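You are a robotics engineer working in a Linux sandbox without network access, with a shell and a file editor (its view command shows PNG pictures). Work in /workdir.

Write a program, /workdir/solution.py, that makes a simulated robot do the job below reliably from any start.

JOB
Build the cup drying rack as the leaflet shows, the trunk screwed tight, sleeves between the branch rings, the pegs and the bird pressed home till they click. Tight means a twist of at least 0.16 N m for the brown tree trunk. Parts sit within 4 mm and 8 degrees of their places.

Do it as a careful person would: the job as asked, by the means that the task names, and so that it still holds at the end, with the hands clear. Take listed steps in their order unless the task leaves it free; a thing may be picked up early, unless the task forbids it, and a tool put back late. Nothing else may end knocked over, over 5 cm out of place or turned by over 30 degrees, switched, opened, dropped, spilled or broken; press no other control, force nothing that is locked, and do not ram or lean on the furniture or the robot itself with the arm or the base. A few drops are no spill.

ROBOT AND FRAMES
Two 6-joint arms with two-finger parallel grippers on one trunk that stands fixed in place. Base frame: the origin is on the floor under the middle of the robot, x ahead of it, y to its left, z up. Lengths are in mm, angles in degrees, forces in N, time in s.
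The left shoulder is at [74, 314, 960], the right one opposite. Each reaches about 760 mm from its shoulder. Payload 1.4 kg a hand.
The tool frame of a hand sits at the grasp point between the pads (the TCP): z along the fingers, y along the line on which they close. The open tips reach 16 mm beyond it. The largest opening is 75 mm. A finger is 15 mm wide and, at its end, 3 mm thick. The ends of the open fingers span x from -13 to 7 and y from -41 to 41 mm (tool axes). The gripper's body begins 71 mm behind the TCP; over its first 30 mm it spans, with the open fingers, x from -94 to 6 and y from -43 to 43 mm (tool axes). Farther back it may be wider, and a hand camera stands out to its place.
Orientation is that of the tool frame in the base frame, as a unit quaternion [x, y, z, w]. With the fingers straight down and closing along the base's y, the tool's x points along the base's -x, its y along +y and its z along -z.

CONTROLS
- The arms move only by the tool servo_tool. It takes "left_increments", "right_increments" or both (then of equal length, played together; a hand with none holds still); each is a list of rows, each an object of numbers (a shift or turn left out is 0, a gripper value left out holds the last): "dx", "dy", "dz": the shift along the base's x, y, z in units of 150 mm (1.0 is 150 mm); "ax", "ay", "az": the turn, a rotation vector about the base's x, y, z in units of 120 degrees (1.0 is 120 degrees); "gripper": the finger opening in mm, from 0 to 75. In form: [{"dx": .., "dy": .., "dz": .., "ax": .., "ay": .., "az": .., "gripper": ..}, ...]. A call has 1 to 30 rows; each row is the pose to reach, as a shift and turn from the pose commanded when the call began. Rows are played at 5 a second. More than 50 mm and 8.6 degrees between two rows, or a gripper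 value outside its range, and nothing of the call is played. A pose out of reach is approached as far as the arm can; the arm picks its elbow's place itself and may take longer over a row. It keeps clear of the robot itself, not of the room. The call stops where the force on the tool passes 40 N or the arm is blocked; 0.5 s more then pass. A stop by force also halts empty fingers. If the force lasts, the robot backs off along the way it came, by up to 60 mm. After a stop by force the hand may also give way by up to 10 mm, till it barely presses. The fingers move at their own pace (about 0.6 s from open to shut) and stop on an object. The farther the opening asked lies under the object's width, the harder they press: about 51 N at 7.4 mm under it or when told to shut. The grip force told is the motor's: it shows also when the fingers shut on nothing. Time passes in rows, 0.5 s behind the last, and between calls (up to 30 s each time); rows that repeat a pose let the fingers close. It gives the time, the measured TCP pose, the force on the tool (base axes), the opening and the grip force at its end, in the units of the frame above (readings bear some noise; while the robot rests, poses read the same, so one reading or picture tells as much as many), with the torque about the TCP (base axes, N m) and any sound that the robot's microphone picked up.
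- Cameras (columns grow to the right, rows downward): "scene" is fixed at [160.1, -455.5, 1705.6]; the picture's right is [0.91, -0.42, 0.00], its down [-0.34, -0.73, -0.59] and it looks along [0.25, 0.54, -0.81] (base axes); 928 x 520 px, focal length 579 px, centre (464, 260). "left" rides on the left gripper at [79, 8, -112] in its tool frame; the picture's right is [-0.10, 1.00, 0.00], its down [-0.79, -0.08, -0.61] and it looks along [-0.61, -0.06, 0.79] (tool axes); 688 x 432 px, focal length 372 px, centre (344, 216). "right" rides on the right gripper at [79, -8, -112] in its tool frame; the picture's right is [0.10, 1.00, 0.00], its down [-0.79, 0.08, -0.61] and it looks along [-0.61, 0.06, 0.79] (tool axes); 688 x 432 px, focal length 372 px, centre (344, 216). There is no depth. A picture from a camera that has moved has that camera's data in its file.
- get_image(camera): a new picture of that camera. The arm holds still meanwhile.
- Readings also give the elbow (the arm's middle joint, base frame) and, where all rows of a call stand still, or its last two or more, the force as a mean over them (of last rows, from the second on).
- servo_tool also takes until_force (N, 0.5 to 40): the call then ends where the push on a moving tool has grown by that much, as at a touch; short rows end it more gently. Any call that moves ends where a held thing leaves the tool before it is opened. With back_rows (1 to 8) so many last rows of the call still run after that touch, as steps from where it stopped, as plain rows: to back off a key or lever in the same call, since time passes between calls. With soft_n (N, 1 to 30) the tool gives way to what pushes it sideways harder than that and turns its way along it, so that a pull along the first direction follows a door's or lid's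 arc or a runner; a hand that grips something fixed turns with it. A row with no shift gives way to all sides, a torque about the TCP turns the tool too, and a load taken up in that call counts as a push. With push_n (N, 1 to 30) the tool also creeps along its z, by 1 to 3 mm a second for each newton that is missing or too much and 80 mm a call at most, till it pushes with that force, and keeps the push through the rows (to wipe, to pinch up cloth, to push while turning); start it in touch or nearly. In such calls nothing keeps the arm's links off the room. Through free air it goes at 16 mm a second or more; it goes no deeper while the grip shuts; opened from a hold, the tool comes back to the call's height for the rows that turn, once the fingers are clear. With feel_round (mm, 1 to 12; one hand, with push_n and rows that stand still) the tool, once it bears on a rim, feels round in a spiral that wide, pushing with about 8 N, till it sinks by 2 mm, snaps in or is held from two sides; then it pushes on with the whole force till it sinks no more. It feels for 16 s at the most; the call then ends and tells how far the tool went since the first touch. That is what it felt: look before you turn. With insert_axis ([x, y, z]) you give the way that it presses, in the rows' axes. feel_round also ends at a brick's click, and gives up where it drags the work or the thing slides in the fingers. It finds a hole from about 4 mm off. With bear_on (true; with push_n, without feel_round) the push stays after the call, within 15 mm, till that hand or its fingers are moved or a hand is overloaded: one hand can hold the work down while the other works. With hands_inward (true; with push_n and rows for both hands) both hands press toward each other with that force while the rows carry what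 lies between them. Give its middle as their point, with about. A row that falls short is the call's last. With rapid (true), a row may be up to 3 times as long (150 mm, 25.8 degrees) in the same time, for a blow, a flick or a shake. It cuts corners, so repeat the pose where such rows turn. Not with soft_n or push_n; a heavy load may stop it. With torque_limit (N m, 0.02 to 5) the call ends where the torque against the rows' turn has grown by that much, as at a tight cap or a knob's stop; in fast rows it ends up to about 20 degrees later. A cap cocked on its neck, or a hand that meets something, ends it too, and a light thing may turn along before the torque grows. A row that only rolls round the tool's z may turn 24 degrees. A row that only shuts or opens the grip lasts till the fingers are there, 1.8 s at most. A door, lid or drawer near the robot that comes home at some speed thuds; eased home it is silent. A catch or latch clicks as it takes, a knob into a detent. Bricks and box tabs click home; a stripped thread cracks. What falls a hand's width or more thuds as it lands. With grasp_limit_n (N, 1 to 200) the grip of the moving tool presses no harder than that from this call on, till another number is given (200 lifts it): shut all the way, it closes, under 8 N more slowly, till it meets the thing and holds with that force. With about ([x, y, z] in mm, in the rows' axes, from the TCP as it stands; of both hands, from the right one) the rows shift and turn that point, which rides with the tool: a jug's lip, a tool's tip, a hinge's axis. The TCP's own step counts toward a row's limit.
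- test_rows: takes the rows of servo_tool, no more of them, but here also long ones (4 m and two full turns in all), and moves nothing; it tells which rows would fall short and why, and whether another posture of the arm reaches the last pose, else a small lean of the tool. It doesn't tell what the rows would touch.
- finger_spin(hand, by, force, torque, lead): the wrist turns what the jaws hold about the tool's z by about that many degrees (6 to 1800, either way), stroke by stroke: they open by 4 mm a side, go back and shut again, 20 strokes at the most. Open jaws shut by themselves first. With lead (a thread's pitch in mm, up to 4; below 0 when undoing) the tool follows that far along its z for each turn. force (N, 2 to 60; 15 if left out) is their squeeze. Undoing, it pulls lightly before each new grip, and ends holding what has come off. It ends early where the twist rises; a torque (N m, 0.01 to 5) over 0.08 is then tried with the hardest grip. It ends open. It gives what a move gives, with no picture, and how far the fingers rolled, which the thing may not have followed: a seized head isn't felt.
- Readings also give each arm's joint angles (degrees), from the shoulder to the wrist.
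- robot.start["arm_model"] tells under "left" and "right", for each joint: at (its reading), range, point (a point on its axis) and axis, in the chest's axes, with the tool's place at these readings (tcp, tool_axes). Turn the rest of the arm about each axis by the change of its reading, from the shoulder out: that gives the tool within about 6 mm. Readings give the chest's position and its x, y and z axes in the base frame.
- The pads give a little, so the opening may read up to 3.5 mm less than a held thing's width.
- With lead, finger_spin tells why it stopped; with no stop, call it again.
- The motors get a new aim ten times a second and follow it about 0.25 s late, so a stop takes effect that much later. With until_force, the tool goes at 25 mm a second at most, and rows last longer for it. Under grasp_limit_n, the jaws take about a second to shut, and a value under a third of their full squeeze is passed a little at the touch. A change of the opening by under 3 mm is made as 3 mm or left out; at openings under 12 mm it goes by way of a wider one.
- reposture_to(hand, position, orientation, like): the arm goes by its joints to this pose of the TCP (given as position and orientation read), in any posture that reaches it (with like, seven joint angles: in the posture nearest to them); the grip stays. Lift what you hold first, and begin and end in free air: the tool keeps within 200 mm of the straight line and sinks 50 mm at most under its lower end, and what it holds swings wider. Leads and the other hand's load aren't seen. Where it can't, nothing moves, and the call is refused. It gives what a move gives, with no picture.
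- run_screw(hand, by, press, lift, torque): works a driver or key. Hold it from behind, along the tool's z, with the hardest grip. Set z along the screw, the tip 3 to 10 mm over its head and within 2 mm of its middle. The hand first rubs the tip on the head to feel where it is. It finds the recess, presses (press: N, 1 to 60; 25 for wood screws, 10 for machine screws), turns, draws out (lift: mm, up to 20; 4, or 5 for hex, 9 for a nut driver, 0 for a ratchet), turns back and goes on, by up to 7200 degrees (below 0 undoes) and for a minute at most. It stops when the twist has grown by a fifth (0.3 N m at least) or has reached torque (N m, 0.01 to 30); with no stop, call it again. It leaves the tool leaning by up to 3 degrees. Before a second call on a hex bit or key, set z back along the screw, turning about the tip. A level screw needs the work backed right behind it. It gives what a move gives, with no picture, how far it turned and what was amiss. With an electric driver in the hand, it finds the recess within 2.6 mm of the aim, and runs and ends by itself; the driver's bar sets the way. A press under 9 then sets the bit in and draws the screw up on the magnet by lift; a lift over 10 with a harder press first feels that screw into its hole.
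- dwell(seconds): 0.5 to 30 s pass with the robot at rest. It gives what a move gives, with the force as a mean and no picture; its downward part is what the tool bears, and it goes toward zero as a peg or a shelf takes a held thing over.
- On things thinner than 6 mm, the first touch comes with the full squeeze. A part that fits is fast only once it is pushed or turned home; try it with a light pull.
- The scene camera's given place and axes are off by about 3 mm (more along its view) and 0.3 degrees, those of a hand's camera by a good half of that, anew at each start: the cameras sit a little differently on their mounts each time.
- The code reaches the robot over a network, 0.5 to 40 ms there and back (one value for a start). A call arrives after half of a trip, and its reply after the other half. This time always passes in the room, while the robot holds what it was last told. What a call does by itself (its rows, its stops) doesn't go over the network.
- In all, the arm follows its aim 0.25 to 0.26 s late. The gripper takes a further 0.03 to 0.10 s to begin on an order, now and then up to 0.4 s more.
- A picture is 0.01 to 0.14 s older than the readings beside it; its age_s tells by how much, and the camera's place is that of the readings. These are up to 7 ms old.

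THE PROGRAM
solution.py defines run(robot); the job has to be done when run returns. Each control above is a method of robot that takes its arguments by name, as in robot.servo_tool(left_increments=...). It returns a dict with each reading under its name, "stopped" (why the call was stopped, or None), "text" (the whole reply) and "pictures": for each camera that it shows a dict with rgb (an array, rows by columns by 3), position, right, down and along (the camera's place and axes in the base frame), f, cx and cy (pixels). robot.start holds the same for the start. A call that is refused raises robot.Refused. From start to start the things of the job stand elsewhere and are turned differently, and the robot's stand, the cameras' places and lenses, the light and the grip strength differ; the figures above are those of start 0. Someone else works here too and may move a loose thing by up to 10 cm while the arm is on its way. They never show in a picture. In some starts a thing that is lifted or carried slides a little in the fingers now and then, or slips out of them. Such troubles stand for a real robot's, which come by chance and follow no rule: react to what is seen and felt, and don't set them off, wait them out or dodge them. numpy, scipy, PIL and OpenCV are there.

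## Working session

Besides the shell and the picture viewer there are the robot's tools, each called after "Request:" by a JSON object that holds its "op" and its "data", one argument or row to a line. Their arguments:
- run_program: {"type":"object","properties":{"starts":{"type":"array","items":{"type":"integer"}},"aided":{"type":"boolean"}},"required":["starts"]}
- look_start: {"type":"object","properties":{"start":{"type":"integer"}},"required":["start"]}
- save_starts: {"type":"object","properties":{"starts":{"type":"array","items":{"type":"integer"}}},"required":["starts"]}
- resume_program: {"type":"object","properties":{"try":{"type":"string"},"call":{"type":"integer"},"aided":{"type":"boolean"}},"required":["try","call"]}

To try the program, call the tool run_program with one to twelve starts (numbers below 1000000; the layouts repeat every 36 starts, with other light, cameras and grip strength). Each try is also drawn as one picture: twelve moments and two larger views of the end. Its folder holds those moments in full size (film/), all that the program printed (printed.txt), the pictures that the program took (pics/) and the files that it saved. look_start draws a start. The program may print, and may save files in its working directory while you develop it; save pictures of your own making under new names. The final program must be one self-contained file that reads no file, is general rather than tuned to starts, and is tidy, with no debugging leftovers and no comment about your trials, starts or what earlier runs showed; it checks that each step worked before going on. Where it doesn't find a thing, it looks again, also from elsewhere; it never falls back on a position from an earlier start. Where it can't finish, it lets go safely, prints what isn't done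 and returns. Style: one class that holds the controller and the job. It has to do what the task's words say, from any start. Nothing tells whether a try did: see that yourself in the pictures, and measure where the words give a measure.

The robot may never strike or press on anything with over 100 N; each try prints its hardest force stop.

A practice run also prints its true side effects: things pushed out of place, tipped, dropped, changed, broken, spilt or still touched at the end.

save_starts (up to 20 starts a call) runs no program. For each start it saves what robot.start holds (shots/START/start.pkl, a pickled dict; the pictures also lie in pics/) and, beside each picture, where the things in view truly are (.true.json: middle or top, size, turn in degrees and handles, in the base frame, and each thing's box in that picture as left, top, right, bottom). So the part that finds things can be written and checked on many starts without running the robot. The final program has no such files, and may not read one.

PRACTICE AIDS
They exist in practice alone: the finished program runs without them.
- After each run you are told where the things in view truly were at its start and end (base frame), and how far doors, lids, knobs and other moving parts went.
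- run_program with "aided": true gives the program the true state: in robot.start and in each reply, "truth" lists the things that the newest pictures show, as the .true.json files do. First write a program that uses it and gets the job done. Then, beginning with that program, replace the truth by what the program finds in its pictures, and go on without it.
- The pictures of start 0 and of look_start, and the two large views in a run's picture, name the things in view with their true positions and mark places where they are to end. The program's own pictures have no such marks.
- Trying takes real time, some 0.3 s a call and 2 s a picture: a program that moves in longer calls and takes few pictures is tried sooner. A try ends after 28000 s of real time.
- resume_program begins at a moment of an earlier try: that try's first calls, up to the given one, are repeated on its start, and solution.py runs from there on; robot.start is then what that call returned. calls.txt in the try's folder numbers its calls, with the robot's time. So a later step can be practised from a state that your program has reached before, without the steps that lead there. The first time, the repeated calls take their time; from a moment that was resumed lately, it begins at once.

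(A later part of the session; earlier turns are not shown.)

```bash
cd /workdir; cat dev/vis.py
```

```text
# ---------------------------------------------------------------- pictures

# hue, half width of the hue band (degrees), least saturation
COLOURS = {"lawn": (90, 22, 0.22), "yellow": (49, 11, 0.50), "teal": (173, 24, 0.40), "green": (110, 27, 0.40),
           "orange": (29, 13, 0.55), "brown": (33, 14, 0.52), "pink": (346, 22, 0.22), "red": (4, 14, 0.55),
           "blue": (209, 18, 0.45), "purple": (274, 24, 0.25)}
SWELL = 0.4  # pixels by which blur may swell an outline


def ramp(value, low, high):
    return np.clip((value - low) / (high - low), 0, 1)


def likeness(rgb, colour):
    """How much each pixel of a float picture looks like a named colour, from 0 to 1."""
    hue, saturation, value = np.moveaxis(cv2.cvtColor(rgb, cv2.COLOR_RGB2HSV), -1, 0)
    if colour == "white":
        return ramp(saturation, 0.50, 0.35) * ramp(value, 35, 60)
    if colour == "black":
        return ramp(value / np.percentile(value, 92), 0.36, 0.26)
    middle, width, least = COLOURS[colour]
    return (ramp(np.abs(wrap(hue - middle)), width + 4, width - 4)
            * ramp(saturation, least - 0.08, least + 0.08) * ramp(value, 22, 42))


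def make_view(picture, pose):
    """A picture with its camera's pose and lens, and a mask of what is hidden in it."""
    rgb = cv2.GaussianBlur(np.asarray(picture["rgb"], np.float32), (0, 0), 0.7)
    return SimpleNamespace(rgb=rgb, pose=pose, f=picture["f"], centre=np.array([picture["cx"], picture["cy"]]) - 0.5,
                           hidden=np.zeros(rgb.shape[:2], np.uint8))


def pixels(view, seen):
    """Pixels of points that are given in the camera's frame."""
    return view.centre + view.f * seen[..., :2] / np.maximum(seen[..., 2:], 5.0)


def project(view, points):
    return pixels(view, apply(inv(view.pose), points))


def on_level(view, pixel, z):
    """Where the rays through pixels meet the level at height z."""
    pixel = np.asarray(pixel, float)
    ray = np.concatenate([(pixel - view.centre) / view.f, np.ones(pixel.shape[:-1] + (1,))], -1) @ view.pose[:3, :3].T
    return view.pose[:3, 3] + ray * (z - view.pose[2, 3]) / np.minimum(ray[..., 2:], -1e-3)


def paint(view, solids, pose, grow=0):
    """Mask of the pixels that solids cover."""
    mask = np.zeros(view.rgb.shape[:2], np.uint8)
    to_camera = inv(view.pose) @ pose
    for solid in solids:
        seen = apply(to_camera, solid)
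        if seen[:, 2].max() > 10:
            cv2.fillConvexPoly(mask, cv2.convexHull(np.round(8 * pixels(view, seen)).astype(np.int32)), 1, shift=3)
    return cv2.dilate(mask, np.ones((2 * grow + 1, 2 * grow + 1), np.uint8)) if grow else mask


def pick_out(mask, pixel, outside):
    """A mask's values at pixels, with a stand-in for those outside the picture."""
    col, row = np.round(pixel).astype(int).T
    inside = (col >= 2) & (row >= 2) & (col < mask.shape[1] - 2) & (row < mask.shape[0] - 2)
    return np.where(inside, mask[np.where(inside, row, 0), np.where(inside, col, 0)], outside)


def outline(view, shape, pose, hidden, most=None):
    """The visible edges of a shape: points in its own frame, and their outward directions in the picture."""
    to_camera = inv(view.pose) @ pose
    points, normals = [np.empty((0, 3))], [np.empty((0, 2))]
    for solid in shape.solids:
        seen = apply(to_camera, solid)
        if seen[:, 2].min() < 15:
            continue
        flat = pixels(view, seen)
        hull = cv2.convexHull(flat.astype(np.float32), returnPoints=False).ravel()
        following = np.roll(hull, -1)
        side = flat[following] - flat[hull]
        length = norm(side, axis=1) + 1e-9
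        ends = np.cumsum(length)
        along = np.arange(1.0, ends[-1], max(2.5, ends[-1] / 200))
        k = np.searchsorted(ends, along)
        part = (1 - (ends[k] - along) / length[k])[:, None]
        points.append(solid[hull[k]] * (1 - part) + solid[following[k]] * part)
        normals.append(np.column_stack([side[k, 1], -side[k, 0]]) / length[k, None])
    points, normals = np.vstack(points), np.vstack(normals)
    if shape.solids:
        free = pick_out(paint(view, shape.solids, pose), pixels(view, apply(to_camera, points)) + 2.2 * normals, 1) == 0
        points, normals = points[free], normals[free]
    if len(shape.marks):
        spots, ways = shape.marks[:, :3], shape.marks[:, 3:]
        flat = pixels(view, apply(to_camera, spots))
        side = pixels(view, apply(to_camera, spots + 0.1 * np.cross(Z, ways))) - flat
        across = np.column_stack([side[:, 1], -side[:, 0]]) / (norm(side, axis=1, keepdims=True) + 1e-9)
        across *= np.sign(((pixels(view, apply(to_camera, spots + 0.1 * ways)) - flat) * across).sum(1))[:, None]
        points, normals = np.vstack([points, spots]), np.vstack([normals, across])
    if hidden is None:
        return points[::1 + len(points) // most], normals[::1 + len(points) // most]
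    seen = apply(to_camera, points)
    free = (pick_out(hidden, pixels(view, seen), 1) == 0) & (seen[:, 2] > 15)
    return points[free], normals[free]


def find_edges(view, flat, normals, reach, colours, keep):
    """The likeliest edges along each normal, of that point's colour: their offsets in pixels and their weights."""
    steps = np.arange(-reach - 6, reach + 3.01, 0.5)
    grid = (flat[:, None] + steps[None, :, None] * normals[:, None]).astype(np.float32)
    side = np.column_stack([normals[:, 1], -normals[:, 0]]).astype(np.float32)[:, None]
    rgb = sum(cv2.remap(view.rgb, grid + k * side, None, cv2.INTER_LINEAR, borderMode=cv2.BORDER_REPLICATE)
              for k in (-1, 0, 1)) / 3

    def at(values, distance):
        """Values that many pixels outside each candidate edge."""
        return np.roll(values, -int(2 * distance), axis=1)[:, 12:-6]

    before, here, after = (norm(at(rgb, k + 1) - at(rgb, k - 1), axis=-1) for k in (-0.5, 0, 0.5))
    like = sum(likeness(rgb, colour) * (colours == colour)[:, None] for colour in np.unique(colours))
    colour, contrast = colours[0], here / (at(rgb, 0).mean(-1) + 25)
    # Towards its outline a glossy part takes on the tint of what is near it.
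    inner = np.max([at(like, -1.5), at(like, -2.5), 0.8 * at(like, -4), 0.6 * at(like, -6)], axis=0)
    outer = at(like, 2.5)
    if colour == "teal":  # between the fingers it looks black
        inner = np.maximum(inner, 0.8 * ramp(at(rgb, -2.5).max(-1), 36, 26))
    if colour == "white":
        pale = rgb.min(-1) / (rgb.max(-1) + 5)
        inner, outer = np.maximum(inner, ramp(at(pale, -2) - at(pale, 2), 0.05, 0.15)), 0.0
    peak = (here >= before) & (here > after)
    weight = peak * contrast ** 2 / (contrast ** 2 + 0.09 ** 2) * inner * (1 - 0.5 * outer)
    offset = steps[12:-6] + 0.25 * (before - after) / np.minimum(before - 2 * here + after, -1e-6)
    best = np.argsort(-weight, axis=1)[:, :keep]
    return np.take_along_axis(offset, best, 1), np.take_along_axis(weight, best, 1)


def spread(shifts, turns, frame=np.eye(4)):
    """Doubt about a pose, as a factor of its covariance: standard shifts along and turns about the axes of a frame."""
    factor = np.zeros((6, 6))
    factor[:3, :3], factor[3:, 3:] = frame[:3, :3] * shifts, frame[:3, :3] * turns
    factor[:3, 3:] = np.cross(frame[:3, 3], np.radians(factor[3:, 3:]).T).T
    return factor


def summed(*doubts):
    """The doubt that independent doubts add up to."""
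    both = np.hstack(doubts)
    return np.linalg.cholesky(both @ both.T + 1e-9 * np.eye(6))


def rarity(normals):
    """Weights, one in all, under which the ends of a long outline count for nearly as much as its sides."""
    weights = 1 / np.sqrt((normals @ normals.T > 0.92).sum(1))
    return weights / weights.sum()


def best_guess(slope, offset, weight, range_px, draws):
    """The state that brings most of an outline onto edges. Each round draws its guesses like the best of the last."""
    slope, offset, weight = (np.float32(values) for values in (slope, offset, weight))
    dice, size = np.random.default_rng(0), slope.shape[1]
    trials = 1.3 * dice.standard_normal((draws, size))
    trials[0] = 0
    for width in np.geomspace(max(1.5, range_px / 3), 1.2, 4):
        miss = (np.float32(trials) @ slope.T)[..., None] - offset
        score = (weight * np.exp(-0.5 * (miss / np.float32(width)) ** 2)).max(-1).sum(-1) - 0.005 * (trials ** 2).sum(1)
        best = trials[np.argsort(-score)[:24]]
        factor = np.linalg.cholesky(0.5 * np.cov(best.T) + 0.002 * np.eye(size))
        parents = best[dice.integers(12, size=draws // 2)]
        trials = np.vstack([best, parents + dice.standard_normal(parents.shape) @ factor.T])
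    return best[0]


def fit(view, shape, pose, doubt, hidden=None, draws=1500):
    """Moves a shape, within the doubt about its pose, till its outline lies on the picture's edges.

    Gives the pose, the doubt left, and the outline's points that found an edge: their count, their share, and as
    score their share weighted by rarity.
    """
    hidden = view.hidden if hidden is None else hidden
    result = SimpleNamespace(pose=pose, share=0.0, score=0.0, count=0, doubt=doubt)
    doubt = np.column_stack([doubt, np.zeros(6)])  # the last unknown is how far blur swells the outline
    state, size = np.zeros(doubt.shape[1]), doubt.shape[1]
    for stage, widths in enumerate(((2.0, 1.5), (1.5, 1.0, 0.8), (0.8, 0.6, 0.6))):
        now = pose @ to_pose(doubt @ state)
        outlines = [outline(view, piece, now, hidden) for piece in [shape] + shape.insets]
        points, normals = map(np.vstack, zip(*outlines))
        if len(points) < 12:
            return result
        colours = np.repeat([piece.colour for piece in [shape] + shape.insets], [len(some) for some, _ in outlines])
        nearby = inv(view.pose) @ pose @ to_pose((state + 0.01 * np.vstack([np.zeros(size), np.eye(size)])) @ doubt.T)
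        flats = pixels(view, apply(nearby, points))
        slope = ((flats[1:] - flats[0]) * normals).sum(-1).T / 0.01
        range_px = np.median(norm(slope, axis=1))
        reach = int(np.clip(3 * range_px, 4, 30)) if stage == 0 else 4
        slope[:, -1] = SWELL
        swollen = flats[0] + SWELL * state[-1] * normals
        offset, weight = find_edges(view, swollen, normals, reach, colours, 6 if stage == 0 else 3)
        step = np.zeros(size)
        if stage == 0 and range_px > 0.7:
            some = slice(None, None, 1 + len(points) // 160)
            step = best_guess(slope[some], offset[some], weight[some] * rarity(normals[some])[:, None], range_px, draws)
        for width in widths:
            miss = offset - (slope @ step)[:, None]
            trust = weight * np.exp(-0.25 * (miss / width) ** 2)
            best = np.arange(len(miss)), trust.argmax(1)
            weights = trust[best] * min(1.0, 150 / len(points))
            normal = slope.T @ (slope * weights[:, None]) + np.eye(size)
            step = np.linalg.solve(normal, slope.T @ (weights * offset[best]) - state)
        state = state + step
    found = (weight * (np.abs(offset - (slope @ step)[:, None]) < 1.2)).max(1) > 0.3
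    return SimpleNamespace(pose=pose @ to_pose(doubt @ state), share=found.mean(), count=int(found.sum()),
                           score=found @ rarity(normals),
                           doubt=doubt[:, :-1] @ np.linalg.cholesky(inv(normal)[:-1, :-1]))


def proposals(view, shape, rests, wanted, count):
    """Poses at which a shape may rest: its outline is slid over the parts of the picture that have its colour.

    rests are the ways of resting, as poses over the origin; wanted tells which of many places count.
    """
    like = likeness(view.rgb, shape.colour) * (view.hidden == 0)
    soft = cv2.GaussianBlur(view.rgb, (0, 0), 0.8)
    level = soft.mean(-1, keepdims=True) + 25
    slopes = [cv2.Sobel(soft, cv2.CV_32F, 1 - k, k) / (4 * level) for k in (0, 1)]
    edges = np.stack([norm(np.cos(a) * slopes[0] + np.sin(a) * slopes[1], axis=-1) for a in np.arange(8) * np.pi / 8])
    edges = np.where(view.hidden, 0.3, edges ** 2 / (edges ** 2 + 0.12 ** 2)).astype(np.float32)
    like = np.where(view.hidden, 1.0, like).astype(np.float32)
    size = np.array(like.shape[::-1])
    slides = np.stack(np.meshgrid(*[np.arange(-24, 25, 2)] * 2), -1).reshape(-1, 2)
    cells = cv2.resize(like * (view.hidden == 0), tuple(size // 40), interpolation=cv2.INTER_AREA)
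    middle, found = shape.points.mean(0), []
    for cell in np.argwhere(cells > 0.02):
        seed = (cell[::-1] + 0.5) * size / (size // 40)
        for rest in rests:
            centre = apply(rest, middle)
            places = on_level(view, seed + slides, centre[2]) - centre
            allowed = wanted(places + centre)
            if not allowed.any():
                continue
            pose = shift(*places[len(slides) // 2]) @ rest
            points, normals = outline(view, shape, pose, None, 70)
            if len(points) < 20:
                continue
            flat = project(view, apply(pose, points))
            way = np.round(np.arctan2(normals[:, 1], normals[:, 0]) * 8 / np.pi).astype(int) % 8
            on, within, without = (np.round(flat + k * normals + slides[:, None]).astype(int) for k in (0, -2.5, 3))
            inside = ((on > 3) & (on < size - 4)).all(-1)
            on, within, without = (np.clip(spots, 0, size - 1) for spots in (on, within, without))
            score = edges[way, on[..., 1], on[..., 0]] * like[within[..., 1], within[..., 0]]
            if shape.colour != "white":
                score *= 1 - 0.5 * like[without[..., 1], without[..., 0]]
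            score = np.where(inside, score, 0.15).mean(1) * allowed
            found.append((score.max(), shift(*places[score.argmax()]) @ rest))
    chosen = []
    for score, pose in sorted(found, key=lambda entry: -entry[0]):
        if score > 0.25 and len(chosen) < count and all(
                norm(to_vector(inv(pose) @ other) * (1, 1, 1, 0.3, 0.3, 0.3)) > 8 for other in chosen):
            chosen.append(pose)
    return chosen


def top_down(view, values, z, xs, ys):
    """A map of picture values on the level z; 0 where that is hidden or out of view."""
    grid = np.stack([*np.meshgrid(xs, ys), np.full((len(ys), len(xs)), z)], -1)
    flat = project(view, grid).astype(np.float32)
    return cv2.remap(np.where(view.hidden, 0, values).astype(np.float32), flat, None, cv2.INTER_LINEAR)


def best_rectangle(chart, xs, ys, half, yaws):
    """The place and yaw at which a rectangle covers the largest sum of a map."""
    cell, best = xs[1] - xs[0], (-np.inf, None)
    span = np.arange(-int(norm(half) / cell) - 1, int(norm(half) / cell) + 2) * cell
    grid = np.stack([*np.meshgrid(span, span), np.zeros((len(span),) * 2)], -1)
    for yaw in yaws:
        inside = ramp(half - np.abs(apply(turn(2, -yaw), grid)[..., :2]), -cell / 2, cell / 2).prod(-1)
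        _, score, _, (col, row) = cv2.minMaxLoc(cv2.filter2D(chart, -1, inside, borderType=cv2.BORDER_CONSTANT))
        if score > best[0]:
            best = score, shift(xs[col], ys[row]) @ turn(2, yaw)
    return best[0] * cell ** 2 / (4 * half.prod()), best[1]
```

```bash
cd /workdir; sed -n 1,420p dev/core.py
```

```text
class RackBuilder:
    """Controller and job. Poses are 4 x 4 matrices; a step that fails raises RuntimeError and is tried anew."""

    def __init__(self, robot):
        self.robot, self.troubles = robot, (RuntimeError, ValueError, robot.Refused)
        self.arms = {hand: SimpleNamespace(offset=np.zeros(6), lag=FRICTION_LAG.copy(), fine=FRICTION_LAG.copy(),
                                           synced=np.ones(6, bool)) for hand in HANDS}
        self.read(robot.start)
        for hand, arm in self.arms.items():
            picture = robot.start["pictures"][hand]
            camera = shift(*picture["position"])
            axes = np.column_stack([picture[axis] for axis in ("right", "down", "along")])
            camera[:3, :3] = Rotation.from_matrix(axes).as_matrix()
            arm.mount = inv(forward(hand, arm.read)) @ camera
            arm.aim = arm.read.copy()
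        self.base, self.base_doubt = None, None
        self.trays, self.far = {}, 900.0
        self.loose, self.seated, self.held = [], [], None
        self.active, self.clicked, self.placed, self.firm, self.doubts = "right", False, False, 0, []

    # ------------------------------------------------------------ moving

    def read(self, reply):
        """Keeps the joint angles and finger openings that a reply tells."""
        self.reply = reply
        for hand, arm in self.arms.items():
            arm.read, arm.width = measured(hand, reply), reply[hand + "_width"]
        news = " ".join([line for line in reply["text"].split("\n") if not line.startswith(("clock", "left_", "right_", "chest", "left joints", "right joints", "stops so far"))]) #dbg
        if news and reply is not self.robot.start: self.note("NEWS", news) #dbg

    def joints(self, hand):
        """The joint angles as they truly are, by the calibration."""
        return self.arms[hand].read + self.arms[hand].offset

    def tool(self, hand):
        return forward(hand, self.joints(hand))

    def holds(self, hand):
        return self.held is not None and self.held.hand == hand

    def send(self, hand, aims, grip=None, pressing=False):
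        """Plays aims for the joints as rows; a stop is a fault unless the hand is meant to press."""
        arm, fingers = self.arms[hand], {} if grip is None else {"gripper": float(grip)}
        aims = np.vstack([arm.aim, within_limits(aims)])
        aims = np.vstack([stepped(hand, first, last, 42, 7.5) for first, last in zip(aims, aims[1:])])
        for k in range(0, len(aims), 30):
            start, poses = forward(hand, arm.aim), forward(hand, aims[k:k + 30])
            steps = np.hstack([(poses[:, :3, 3] - start[:3, 3]) / 150, to_vector(poses @ inv(start))[:, 3:] / 120])
            rows = [dict(zip(("dx", "dy", "dz", "ax", "ay", "az"), row), **fingers) for row in steps.round(8).tolist()]
            self.read(self.robot.servo_tool(**{hand + "_increments": rows}))
            arm.aim = inverse(hand, poses[-1])
            for sound in re.findall(r"\b(snap|click|pop)\b", self.reply["text"]):
                self.clicked = sound != "pop"
            stopped = self.reply["stopped"]
            if stopped or "out of reach" in self.reply["text"]:
                self.note("STOP lead", (arm.aim - arm.read).round(1), self.reply[hand + "_ft_force"]) #dbg
                arm.aim, arm.synced[:] = arm.read.copy(), False
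                if not stopped:
                    self.steady(hand)
                if pressing or not stopped and np.ptp(aims, axis=0).max() < 0.01:
                    return
                raise RuntimeError(f"the {hand} arm stopped short ({stopped or 'out of reach'})")

    def steady(self, hand):
        """Makes the pose in which an arm stands its aim, where the two have come apart."""
        arm = self.arms[hand]
        pose = forward(hand, within_limits(arm.read))
        self.read(self.robot.reposture_to(hand=hand, position=pose[:3, 3].tolist(),
                                          orientation=Rotation.from_matrix(pose[:3, :3]).as_quat().tolist(),
                                          like=self.reply[hand + "_joint angles"]))
        arm.aim, arm.synced[:] = inverse(hand, pose), False

    def follow(self, hand, path, pace=25.0, grip=None, free=True, anew=True):
        """Leads the joints along a path; each aim runs ahead of its joint by the lag that friction causes.

        pace is the longest step in mm. A move through free air must arrive, if need be with its end played anew;
        from it the lags are learnt.
        """
        arm = self.arms[hand]
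        path = np.vstack([arm.read, np.atleast_2d(path) - arm.offset])
        if joint_room(path[1:]).min() < -5:
            raise RuntimeError(f"a pose is out of the {hand} arm's reach")
        aims, way, anchor, before = [], np.zeros(6), arm.read, arm.read
        slack = np.clip(arm.aim - arm.read, -arm.lag, arm.lag) * 0.6
        for first, last in zip(path, path[1:]):
            moving = np.abs(last - anchor) > 0.06
            way, anchor = np.where(moving, np.sign(last - anchor), way), np.where(moving, last, anchor)
            slack = np.where(way != 0, way * arm.lag, slack)
            aims += list(stepped(hand, first, last, pace, min(6.5, pace / 3)) + slack)
        self.send(hand, aims + aims[-1:] * 2, grip)
        miss = norm((forward(hand, within_limits(path[-1])) - forward(hand, arm.read))[:3, 3])
        if free and miss > 7: self.note("  miss %.0f" % miss, (arm.read - path[-1]).round(1), arm.read.round()) #dbg
        if free and miss > 15:
            self.steady(hand)
            if miss > 40 or not anew:
                raise RuntimeError(f"the {hand} arm did not get where it was sent")
            self.follow(hand, path[-1] + arm.offset, min(pace, 10), anew=False)
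        elif free and arm.read[2] > STRETCHED:
            moved = (np.abs(arm.read - before) > 0.4) & (way != 0)
            error = arm.read + way * arm.lag - arm.aim
            arm.lag -= 0.12 * np.clip(error * way, -1, 1) * (moved & arm.synced)
            arm.aim = arm.aim + error * moved * np.where(arm.synced, 0.25, 1.0)
            arm.synced |= moved

    def glide(self, hand, pose, pace=10.0, **options):
        """Moves the tool in a straight line."""
        now = self.tool(hand)
        count = 1 + int(norm(pose[:3, 3] - now[:3, 3]) / 20)
        self.follow(hand, inverse(hand, between(now, pose, np.arange(1, count + 1) / count)), pace, **options)

    def settle(self, hand, pose):
        """Glides to a pose, and makes up for what friction leaves of the way."""
        self.glide(hand, pose, 5)
        for _ in range(2):
            if norm(pose[:3, 3] - self.tool(hand)[:3, 3]) > 1.8:
                self.send(hand, [self.arms[hand].aim + 0.8 * (inverse(hand, pose) - self.joints(hand))] * 3)

    def rise(self, hand, height, pace=10.0):
        """Moves the tool straight up; where the arm nears its full stretch or a limit, the shoulder lifts it on."""
        heights = np.linspace(0, height, 8)
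        path = inverse(hand, shift(z=heights) @ self.tool(hand))
        cramped = (joint_room(path) < 2) | (path[:, 2] < min(STRETCHED, path[0, 2] - 4))
        straight = heights[max(0, np.argmax(np.append(cramped, True)) - 1)]
        if straight > 0:
            self.glide(hand, shift(z=straight) @ self.tool(hand), pace)
        if straight < height:
            joints = within_limits(self.joints(hand))
            self.follow(hand, joints + SHOULDER_ONLY * (height - straight) / jacobian(hand, joints)[2, 1], pace)
            self.note("  shoulder lift %.0f of %.0f" % (height - straight, height), joints.round(), self.joints(hand).round()) #dbg

    def fingers(self, hand, width):
        """Opens or shuts the fingers with the arm at rest."""
        self.send(hand, [self.arms[hand].aim] * 4, width)

    def press(self, hand, force, point, drag=0.0):
        """Pushes down with a point of the tool, and may drag it towards the camera's side."""
        arm, push = self.arms[hand], apply(turn(2, yaw_of(self.tool(hand))), (drag, 0, -force))
        aim = arm.read + yield_under(hand, self.joints(hand), point, push) + 1.5 * SHOULDER_ONLY
        self.send(hand, [*stepped(hand, arm.aim, aim, 14, 2.5, least=3), aim, aim], pressing=True)

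    def ease(self, hand):
        """Takes the load off the arm."""
        arm = self.arms[hand]
        for _ in range(2):
            if np.any(np.abs(arm.aim - arm.read) > 0.6 * arm.lag):
                self.send(hand, stepped(hand, arm.aim, arm.read, 20, 3, least=3))

    # ------------------------------------------------------------ keeping clear

    def obstacles(self, but=None, rack=True):
        """Points on the trays' rims, the loose parts and, with rack, the seated ones; one part may be left out."""
        parts = [(part, part.pose) for part in self.loose]
        parts += [(part, self.base @ part.seat) for part in self.seated if rack]
        points = [apply(pose, part.kind.shape.points) for part, pose in parts if part is not but]
        points += [apply(tray, tray_rim(hand)) for hand, tray in self.trays.items()]
        return np.vstack([np.empty((0, 3)), *points])

    def clearance(self, hand, poses, width, points):
        """Distance of the hand, at each of many poses, from points, the table, the robot's stand and the leaflet."""
        corners = apply(poses, np.vstack([box((-94, 8), (-43, 43), (-66, -101)), CAMERA_AT[hand]]))
        x, y, z = np.moveaxis(corners, -1, 0)
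        stand = np.minimum(np.hypot(np.maximum(x - STAND_FRONT, 0), np.maximum(z - STAND_TOP, 0)),
                           np.hypot(x - ARM_FOOT[hand][0], y - ARM_FOOT[hand][1]) - 70)
        gaps = np.minimum(np.minimum(stand, self.far + 0.4 * (z - TABLE) - x), z - BASE_TOP)
        gaps = np.minimum(gaps[:, :-1].min(1), gaps[:, -1] - 22)
        for k, (pose, roll) in enumerate(zip(poses, inverse(hand, poses)[:, 5])):
            seen = apply(inv(pose), points)
            seen = seen[(np.abs(seen - (-12, 0, -130)) < (155, 125, 185)).all(1)]
            gaps[k] = min(gaps[k], hand_distance(hand, width, seen, roll).min(initial=40))
        return gaps

    def margin(self, hand, poses, width, points, lifts=(0.0,), up=0.0):
        """How safe each of many poses is, in mm of clearance; nearness to a joint's limit counts likewise."""
        flat = poses.reshape(-1, 4, 4)
        margins = np.minimum(*(joint_room(inverse(hand, shift(z=z) @ flat)) for z in (0.0, up))) / 2.5
        for z in lifts:
            live = margins > 0
            if live.any():
                margins[live] = np.minimum(margins[live], self.clearance(hand, shift(z=z) @ flat[live], width, points))
        return margins.reshape(poses.shape[:-2])

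    def travel(self, hand, pose, grip=None):
        """Goes to a pose by the way that keeps best clear of everything; the other arm makes room first."""
        if self.active != hand:
            self.park(OTHER[hand])
            self.active = hand
        width = min(self.arms[hand].width, grip or 75)
        self.follow(hand, self.route(hand, pose, width), 30.0, grip if width == grip else None)
        if grip and grip > width + 1:
            self.fingers(hand, grip)

    def park(self, hand):
        """Takes a hand up and out to its own side."""
        side = 1 if hand == "left" else -1
        pose = shift(300, side * 440, 1000) @ hand_down(side * 25, 5)
        if norm(self.tool(hand)[:3, 3] - pose[:3, 3]) > 20:
            self.follow(hand, self.route(hand, pose, self.arms[hand].width), 30.0)

    def gaps_along(self, hand, poses, width, points):
        """How far the hand and its load stay from everything, the other arm included, at each of many poses."""
        load = np.array([[0.0, 0.0, 16.0]])
        if self.holds(hand):
            load = np.vstack([load, apply(self.held.grasp, self.held.kind.shape.points[::6])])
        carried = apply(poses, load)
        gaps = cKDTree(np.vstack([points, [0, 0, 0]])).query(carried, distance_upper_bound=40)[0]
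        other = np.linspace(ARM_FOOT[OTHER[hand]][:2], self.tool(OTHER[hand])[:2, 3], 8)
        return np.min([np.minimum(gaps, carried[..., 2] - BASE_TOP).min(1),
                       norm(poses[:, None, :2, 3] - other, axis=-1).min(1) / 2 - 85,
                       self.clearance(hand, poses, (width, self.arms[hand].width), points)], axis=0)

    def route(self, hand, pose, width):
        """Joint angles to pass on the way to a pose: straight there, up and over, or else by a random detour."""
        ends = np.array([self.joints(hand), inverse(hand, pose)])
        ways, points, dice = [ends], self.obstacles()[::3], np.random.default_rng(0)
        for height, pull in zip((30, 60, 60, 110, 110, 170, 170, 230, 230), (0, 0, 60, 0, 70, 0, 90, 70, 150)):
            vias = np.array([raised(hand, joints, height, pull) for joints in ends])
            ways += [np.vstack([ends[0], via, ends[1]]) for via in (vias, vias[0], vias[1])]
        plain = len(ways)
        for _ in range(150):
            lifted = [raised(hand, joints, dice.uniform(25, 70), 0) for joints in ends]
            middle = ends[0] + dice.uniform(0.2, 1) * (ends[1] - ends[0])
            middle += dice.normal((0, -8, -8, 0, 0, 0), (16, 12, 12, 20, 12, 12))
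            vias = [via for via in (lifted[0], middle, lifted[1]) if joint_room(via) > 5]
            ways.append(np.vstack([ends[0], *vias, ends[1]]))
        at_ends = self.gaps_along(hand, forward(hand, ends), width, points)
        least, best, lack, gap = np.inf, None, np.inf, 0.0
        for count, way in enumerate(ways):
            if count >= plain and (lack < 0 or lack < 6 and count > 70):
                break
            joints = np.vstack([stepped(hand, first, last, 16, 5) for first, last in zip(way, way[1:])])
            if len(joints) >= least or joint_room(way[1:-1]).min(initial=9) < 5:
                continue
            gaps, steps = self.gaps_along(hand, forward(hand, joints), width, points), np.arange(len(joints))
            wanted = np.minimum(14, np.minimum(at_ends[0] + 1.5 * steps, at_ends[1] + 1.5 * steps[::-1]) - 1)
            cost = len(joints) + (np.maximum(32 - gaps, 0) ** 3).sum() / 150 + 10 * (np.maximum(9 - gaps, 0) ** 2).sum()
            if cost < least:
                least, best, lack, gap = cost, way[1:], (wanted - gaps).max(), gaps[wanted > gaps].min(initial=40)
        if count > plain: self.note("route", len(best), "lack %.0f gap %.0f" % (lack, gap), at_ends.round(), "tried", count) #dbg
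        if gap < 1.5 and lack > 2:
            raise RuntimeError(f"there is no clear way for the {hand} arm")
        return best

    # ------------------------------------------------------------ seeing

    def look(self, hand):
        """Takes a picture with a hand's camera, and marks what the hand itself hides."""
        arm, tool = self.arms[hand], self.tool(hand)
        view = make_view(self.robot.get_image(camera=hand)["pictures"][hand], tool @ arm.mount)
        view.hand, view.read, view.tool = hand, arm.read, tool
        view.hidden = paint(view, hand_solids(arm.width), tool, 5)
        self.keep(view) #dbg
        return view

    def look_at(self, hand, target, height, aside=0.0):
        """Takes a picture of a place from about that height, from a direction that lies aside of the arm's own."""
        yaw, tilt, z, back = np.meshgrid(bearing(target - ARM_FOOT[hand]) + aside * np.linspace(1, 0, 4),
                                         np.arange(-15, 36, 5.0), height + np.array([0, 30, 60]), (0, 40, -40, -90))
        behind = apply(hand_down(0, tilt), self.arms[hand].mount[:3, 3])
        reach = (z + behind[..., 2] - target[2]) * np.tan(np.radians(tilt + 27)) + behind[..., 0] + back
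        poses = shift(target[0], target[1], z) @ turn(2, yaw) @ shift(-reach) @ hand_down(0, tilt)
        wish = np.abs(tilt) / 10 + np.abs(yaw - yaw.flat[0]) / 12 + (z - height) / 25 + np.abs(back) / 15
        margins = self.margin(hand, poses, 75, self.obstacles()[::3])
        gaps = self.clearance(hand, poses.reshape(-1, 4, 4), 75, self.obstacles()[::9]).reshape(yaw.shape)
        best = np.argmax(5 * np.minimum(margins, 3) + 0.5 * np.minimum(gaps, 25) - wish)
        self.travel(hand, poses.reshape(-1, 4, 4)[best], grip=None if self.holds(hand) else 75)
        view = self.look(hand)
        if self.holds(hand):
            view.hidden |= paint(view, self.held.kind.shape.solids, view.tool @ self.held.grasp, 6)
        return view

    def cover(self, view, parts, grow=4):
        """What the hand and some seated parts hide."""
        hidden = view.hidden.copy()
        for part in parts:
            hidden |= paint(view, part.kind.standing.solids, self.base @ part.seat, grow)
        return hidden

    def in_front(self, view, pose):
        """The seated parts that are nearer to the camera than a pose."""
        reach = norm((pose - view.pose)[:2, 3]) - 12
        return [part for part in self.seated if norm((self.base @ part.seat - view.pose)[:2, 3]) < reach]

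    def floor_under(self, place):
        """The height of what a part stands on."""
        if np.all(np.abs(apply(inv(self.base), place)[:2]) < BASE_HALF):
            return BASE_TOP
        in_tray = any(np.all(np.abs(apply(inv(tray), place)[:2]) < TRAYS[hand][1]) for hand, tray in self.trays.items())
        return TRAY_FLOOR if in_tray else TABLE

    def search_base(self, view):
        """The base anywhere in a picture: its rough place, and its fit if that is sound."""
        xs, ys = np.arange(120, 760, 6.0), np.arange(-330, 380, 6.0)
        chart = top_down(view, 1.5 * likeness(view.rgb, "lawn") - 0.5, BASE_TOP, xs, ys)
        covered, rough = best_rectangle(chart, xs, ys, BASE_HALF - 3, np.arange(0, 180, 6))
        if covered < 0.1:
            return None, None
        rough, fits = shift(z=BASE_TOP) @ rough, []
        poses = [rough @ shift(along) @ turn(2, flip) for flip in (0, 180) for along in (0, -14, 14)]
        for pose in poses + ([] if self.base is None else [self.base]):
            hidden = view.hidden.copy()
            for part in self.seated:
                hidden |= paint(view, part.kind.standing.solids, pose @ part.seat, 8)
            found = fit(view, BASE_EDGE, pose, spread((10, 10, 16), 4), hidden, draws=4000)
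            found = fit(view, BASE, found.pose, summed(2 * found.doubt, spread(3, 1.2)), hidden, draws=3000)
            fits.append(fit(view, BASE, found.pose, spread(2, 1), hidden))
        best = max(fits, key=lambda found: found.share)
        self.note("search base %.2f %d" % (best.share, best.count), to_vector(best.pose)); self.show(view, [(BASE, best.pose)]) #dbg
        return rough, best if best.share > 0.8 and best.count > 120 or best.share > 0.93 and best.count > 55 else None

    def find_base(self, hand):
        """Looks for the base, from one side after another, and notes where it stands."""
        middle = np.array([430.0, 20.0, BASE_TOP])
        target = middle if self.base is None else self.base[:3, 3]
        for aside in (0, 0, 35, -35, 20, -20):
            view = self.look_at(hand, target, 985 if self.base is None or self.seated else 940, aside)
            rough, found = self.search_base(view)
            if found:
                self.set_base(found.pose)
                return view, found
            target = middle if rough is None else rough[:3, 3]
        raise RuntimeError("the base was not found")

    def set_base(self, pose):
        """Notes that the base stands level at a pose, which later pictures are free to correct."""
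        self.base, self.base_doubt = shift(*pose[:2, 3], BASE_TOP) @ turn(2, yaw_of(pose)), None

    def see_rack(self, view, load=0, play=1.0, stack=False, pressed=False):
        """Refines the base's pose from its marks and, if asked, from what stands on the stud.

        play is how far it may have slid. An arm that presses on it bends, and is not quite where it is read.
        """
        camera = inv(self.base) @ view.pose
        doubt = spread(2.5, 0.7, camera)
        if self.base_doubt is not None:
            doubt = summed(self.base_doubt, spread(0.3, 0.08, camera))
        doubt = summed(doubt, spread((play, play, 0), (0, 0, 0.5 * play)))
        if pressed:
            foot = inv(self.base) @ view.tool @ self.held.grasp
            doubt = summed(doubt, spread((2, 2, 3), (0.4, 0.4, 0.8), foot), spread(0.5, 0.3, camera))
        found = fit(view, BASE, self.base, doubt, self.cover(view, self.seated) | load, 3000 if pressed else 1500)
        sure = found.share > 0.7 and found.count > 30 or found.share > 0.88 and found.count > 17
        text = "base %.2f/%d" % (found.share, found.count); before = self.base; items = [(BASE, found.pose)] #dbg
        if sure:
            self.base, doubt = found.pose, found.doubt
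        pile = [part for part in self.seated if norm(part.seat[:2, 3] - STUD) < 5] if stack else []
        for part in pile:
            others = [other for other in pile if other.seat[2, 3] > part.seat[2, 3] + 5]
            found = fit(view, posed(part.kind.shape, part.seat), self.base, summed(doubt, spread(0.15, 0.1, part.seat)),
                        self.cover(view, others, 2) | load)
            text += " %s %.2f/%d" % (part.kind.name[:3], found.share, found.count); items.append((part.kind.shape, found.pose @ part.seat)) #dbg
            if found.share > 0.6 and found.count > 25:
                self.base, doubt, sure = found.pose, found.doubt, True
        self.base_doubt = doubt
        self.text = text + " by %s" % to_vector(inv(before) @ self.base).round(1); self.items = items #dbg
        return sure

    def calibrate(self):
        """Finds each arm's joint offsets and its camera's place from several pictures of the base."""
        sights, cameras = [], np.zeros((2, 3))
        for hand in HANDS:
            view, found = self.find_base(hand)
            for viewpoint in (None, (50, 0, 70, 150), (-40, 0, 90, 130), (0, 20, 60, 160), (0, -10, 60, 100)):
                if viewpoint:
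                    view = self.look_round(hand, *viewpoint)
                    found = fit(view, BASE, self.base, spread(6, 1.6, inv(self.base) @ view.pose), draws=3000)
                    self.note("calib %.2f %d" % (found.share, found.count)) if found.share < .9 else 0 #dbg
                if found.share > 0.8 and found.count > 60:
                    sights.append((hand, view.read, inv(view.pose) @ found.pose))
                    cameras = self.solve_offsets(sights)
        for hand, camera in zip(HANDS, cameras):
            self.arms[hand].mount = shift(*camera) @ self.arms[hand].mount

    def look_round(self, hand, aside, tilt, back, height):
        """Takes a picture of the base from a pose relative to it, drawn in as far as the arm's reach asks."""
        out = self.base[:3, 3] - ARM_FOOT[hand]
        pose = shift(*self.base[:3, 3]) @ turn(2, aside + bearing(out)) @ shift(-back, 0, height) @ hand_down(0, tilt)
        poses = shift(*np.outer(-out[:2] / norm(out[:2]), np.arange(0, 160, 10))) @ pose
        self.travel(hand, poses[np.argmax(np.minimum(joint_room(inverse(hand, poses)), 4))])
        return self.look(hand)

    def solve_offsets(self, sights):
        """Joint offsets and the base's pose that explain all sights of it; gives the shifts of the cameras."""
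        def misfit(values):
            base, own = shift(*values[:3]) @ turn(2, values[3]), dict(zip(HANDS, values[4:].reshape(2, 9)))
            errors = [own[hand] / (0.7, 0.8, 1.0, 2.0, 1.5, 2.0, 1.2, 1.2, 1.2) for hand in HANDS]
            errors.append([values[2] - BASE_TOP])
            for hand, joints, seen in sights:
                camera = forward(hand, joints + own[hand][:6]) @ shift(*own[hand][6:]) @ self.arms[hand].mount
                errors.append(to_vector(seen @ inv(base) @ camera) / (1, 1, 1, 0.2, 0.2, 0.2))
            return np.concatenate(errors)

        start = np.concatenate([self.base[:3, 3], [yaw_of(self.base)], np.zeros(18)])
        result = least_squares(misfit, start, loss="soft_l1", f_scale=1.5)
        self.set_base(shift(*result.x[:3]) @ turn(2, result.x[3]))
        for hand, own in zip(HANDS, result.x[4:].reshape(2, 9)):
            self.arms[hand].offset = own[:6]
        if len(sights) > 8: self.note("offsets", result.x[4:].round(1), "rms", result.fun[19:].reshape(-1, 6).std(0).round(1)) #dbg
        return result.x[4:].reshape(2, 9)[:, 6:]

    def survey(self, hand):
        """Finds a hand's tray and the parts in it."""
        side, (colour, half) = 1 if hand == "left" else -1, TRAYS[hand]
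        xs, ys = np.arange(150, 780, 3.0), side * 300 + np.arange(-340, 340, 3.0)
        target, chart = np.array([self.base[0, 3], self.base[1, 3] + side * 290, TRAY_FLOOR]), 0
        kinds = list({id(step[0]): step[0] for step in LEAFLET if step[0].hand == hand}.values())
        for part in self.loose:
            part.worth *= part.kind.hand != hand
        for k, (aside, across) in enumerate(((0, 0), (0, 70), (0, -70), (30, 0), (-30, 0), (20, 90), (-20, -90))):
            view = self.look_at(hand, target + side * across * Y, 965, aside)
            chart = chart + top_down(view, likeness(view.rgb, colour) - 0.04, TRAY_RIM - 1, xs, ys)
            self.trays[hand] = best_rectangle(np.clip(chart, -0.08, 1), xs, ys, half, np.arange(-16, 16.1, 1))[1]
            target = self.trays[hand][:3, 3] + TRAY_FLOOR * Z
            self.note("tray", to_vector(self.trays[hand])[[0, 1, 5]]) #dbg
            for sort in kinds:
                self.spot(view, sort, self.trays[hand], half + (-10 if sort.planted else 110))
            self.show(view, [(p.kind.standing, p.pose) for p in self.loose]) #dbg
            if k >= 2 and not any(map(self.missing, kinds)) and all(part.worth for part in self.loose):
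                break
```

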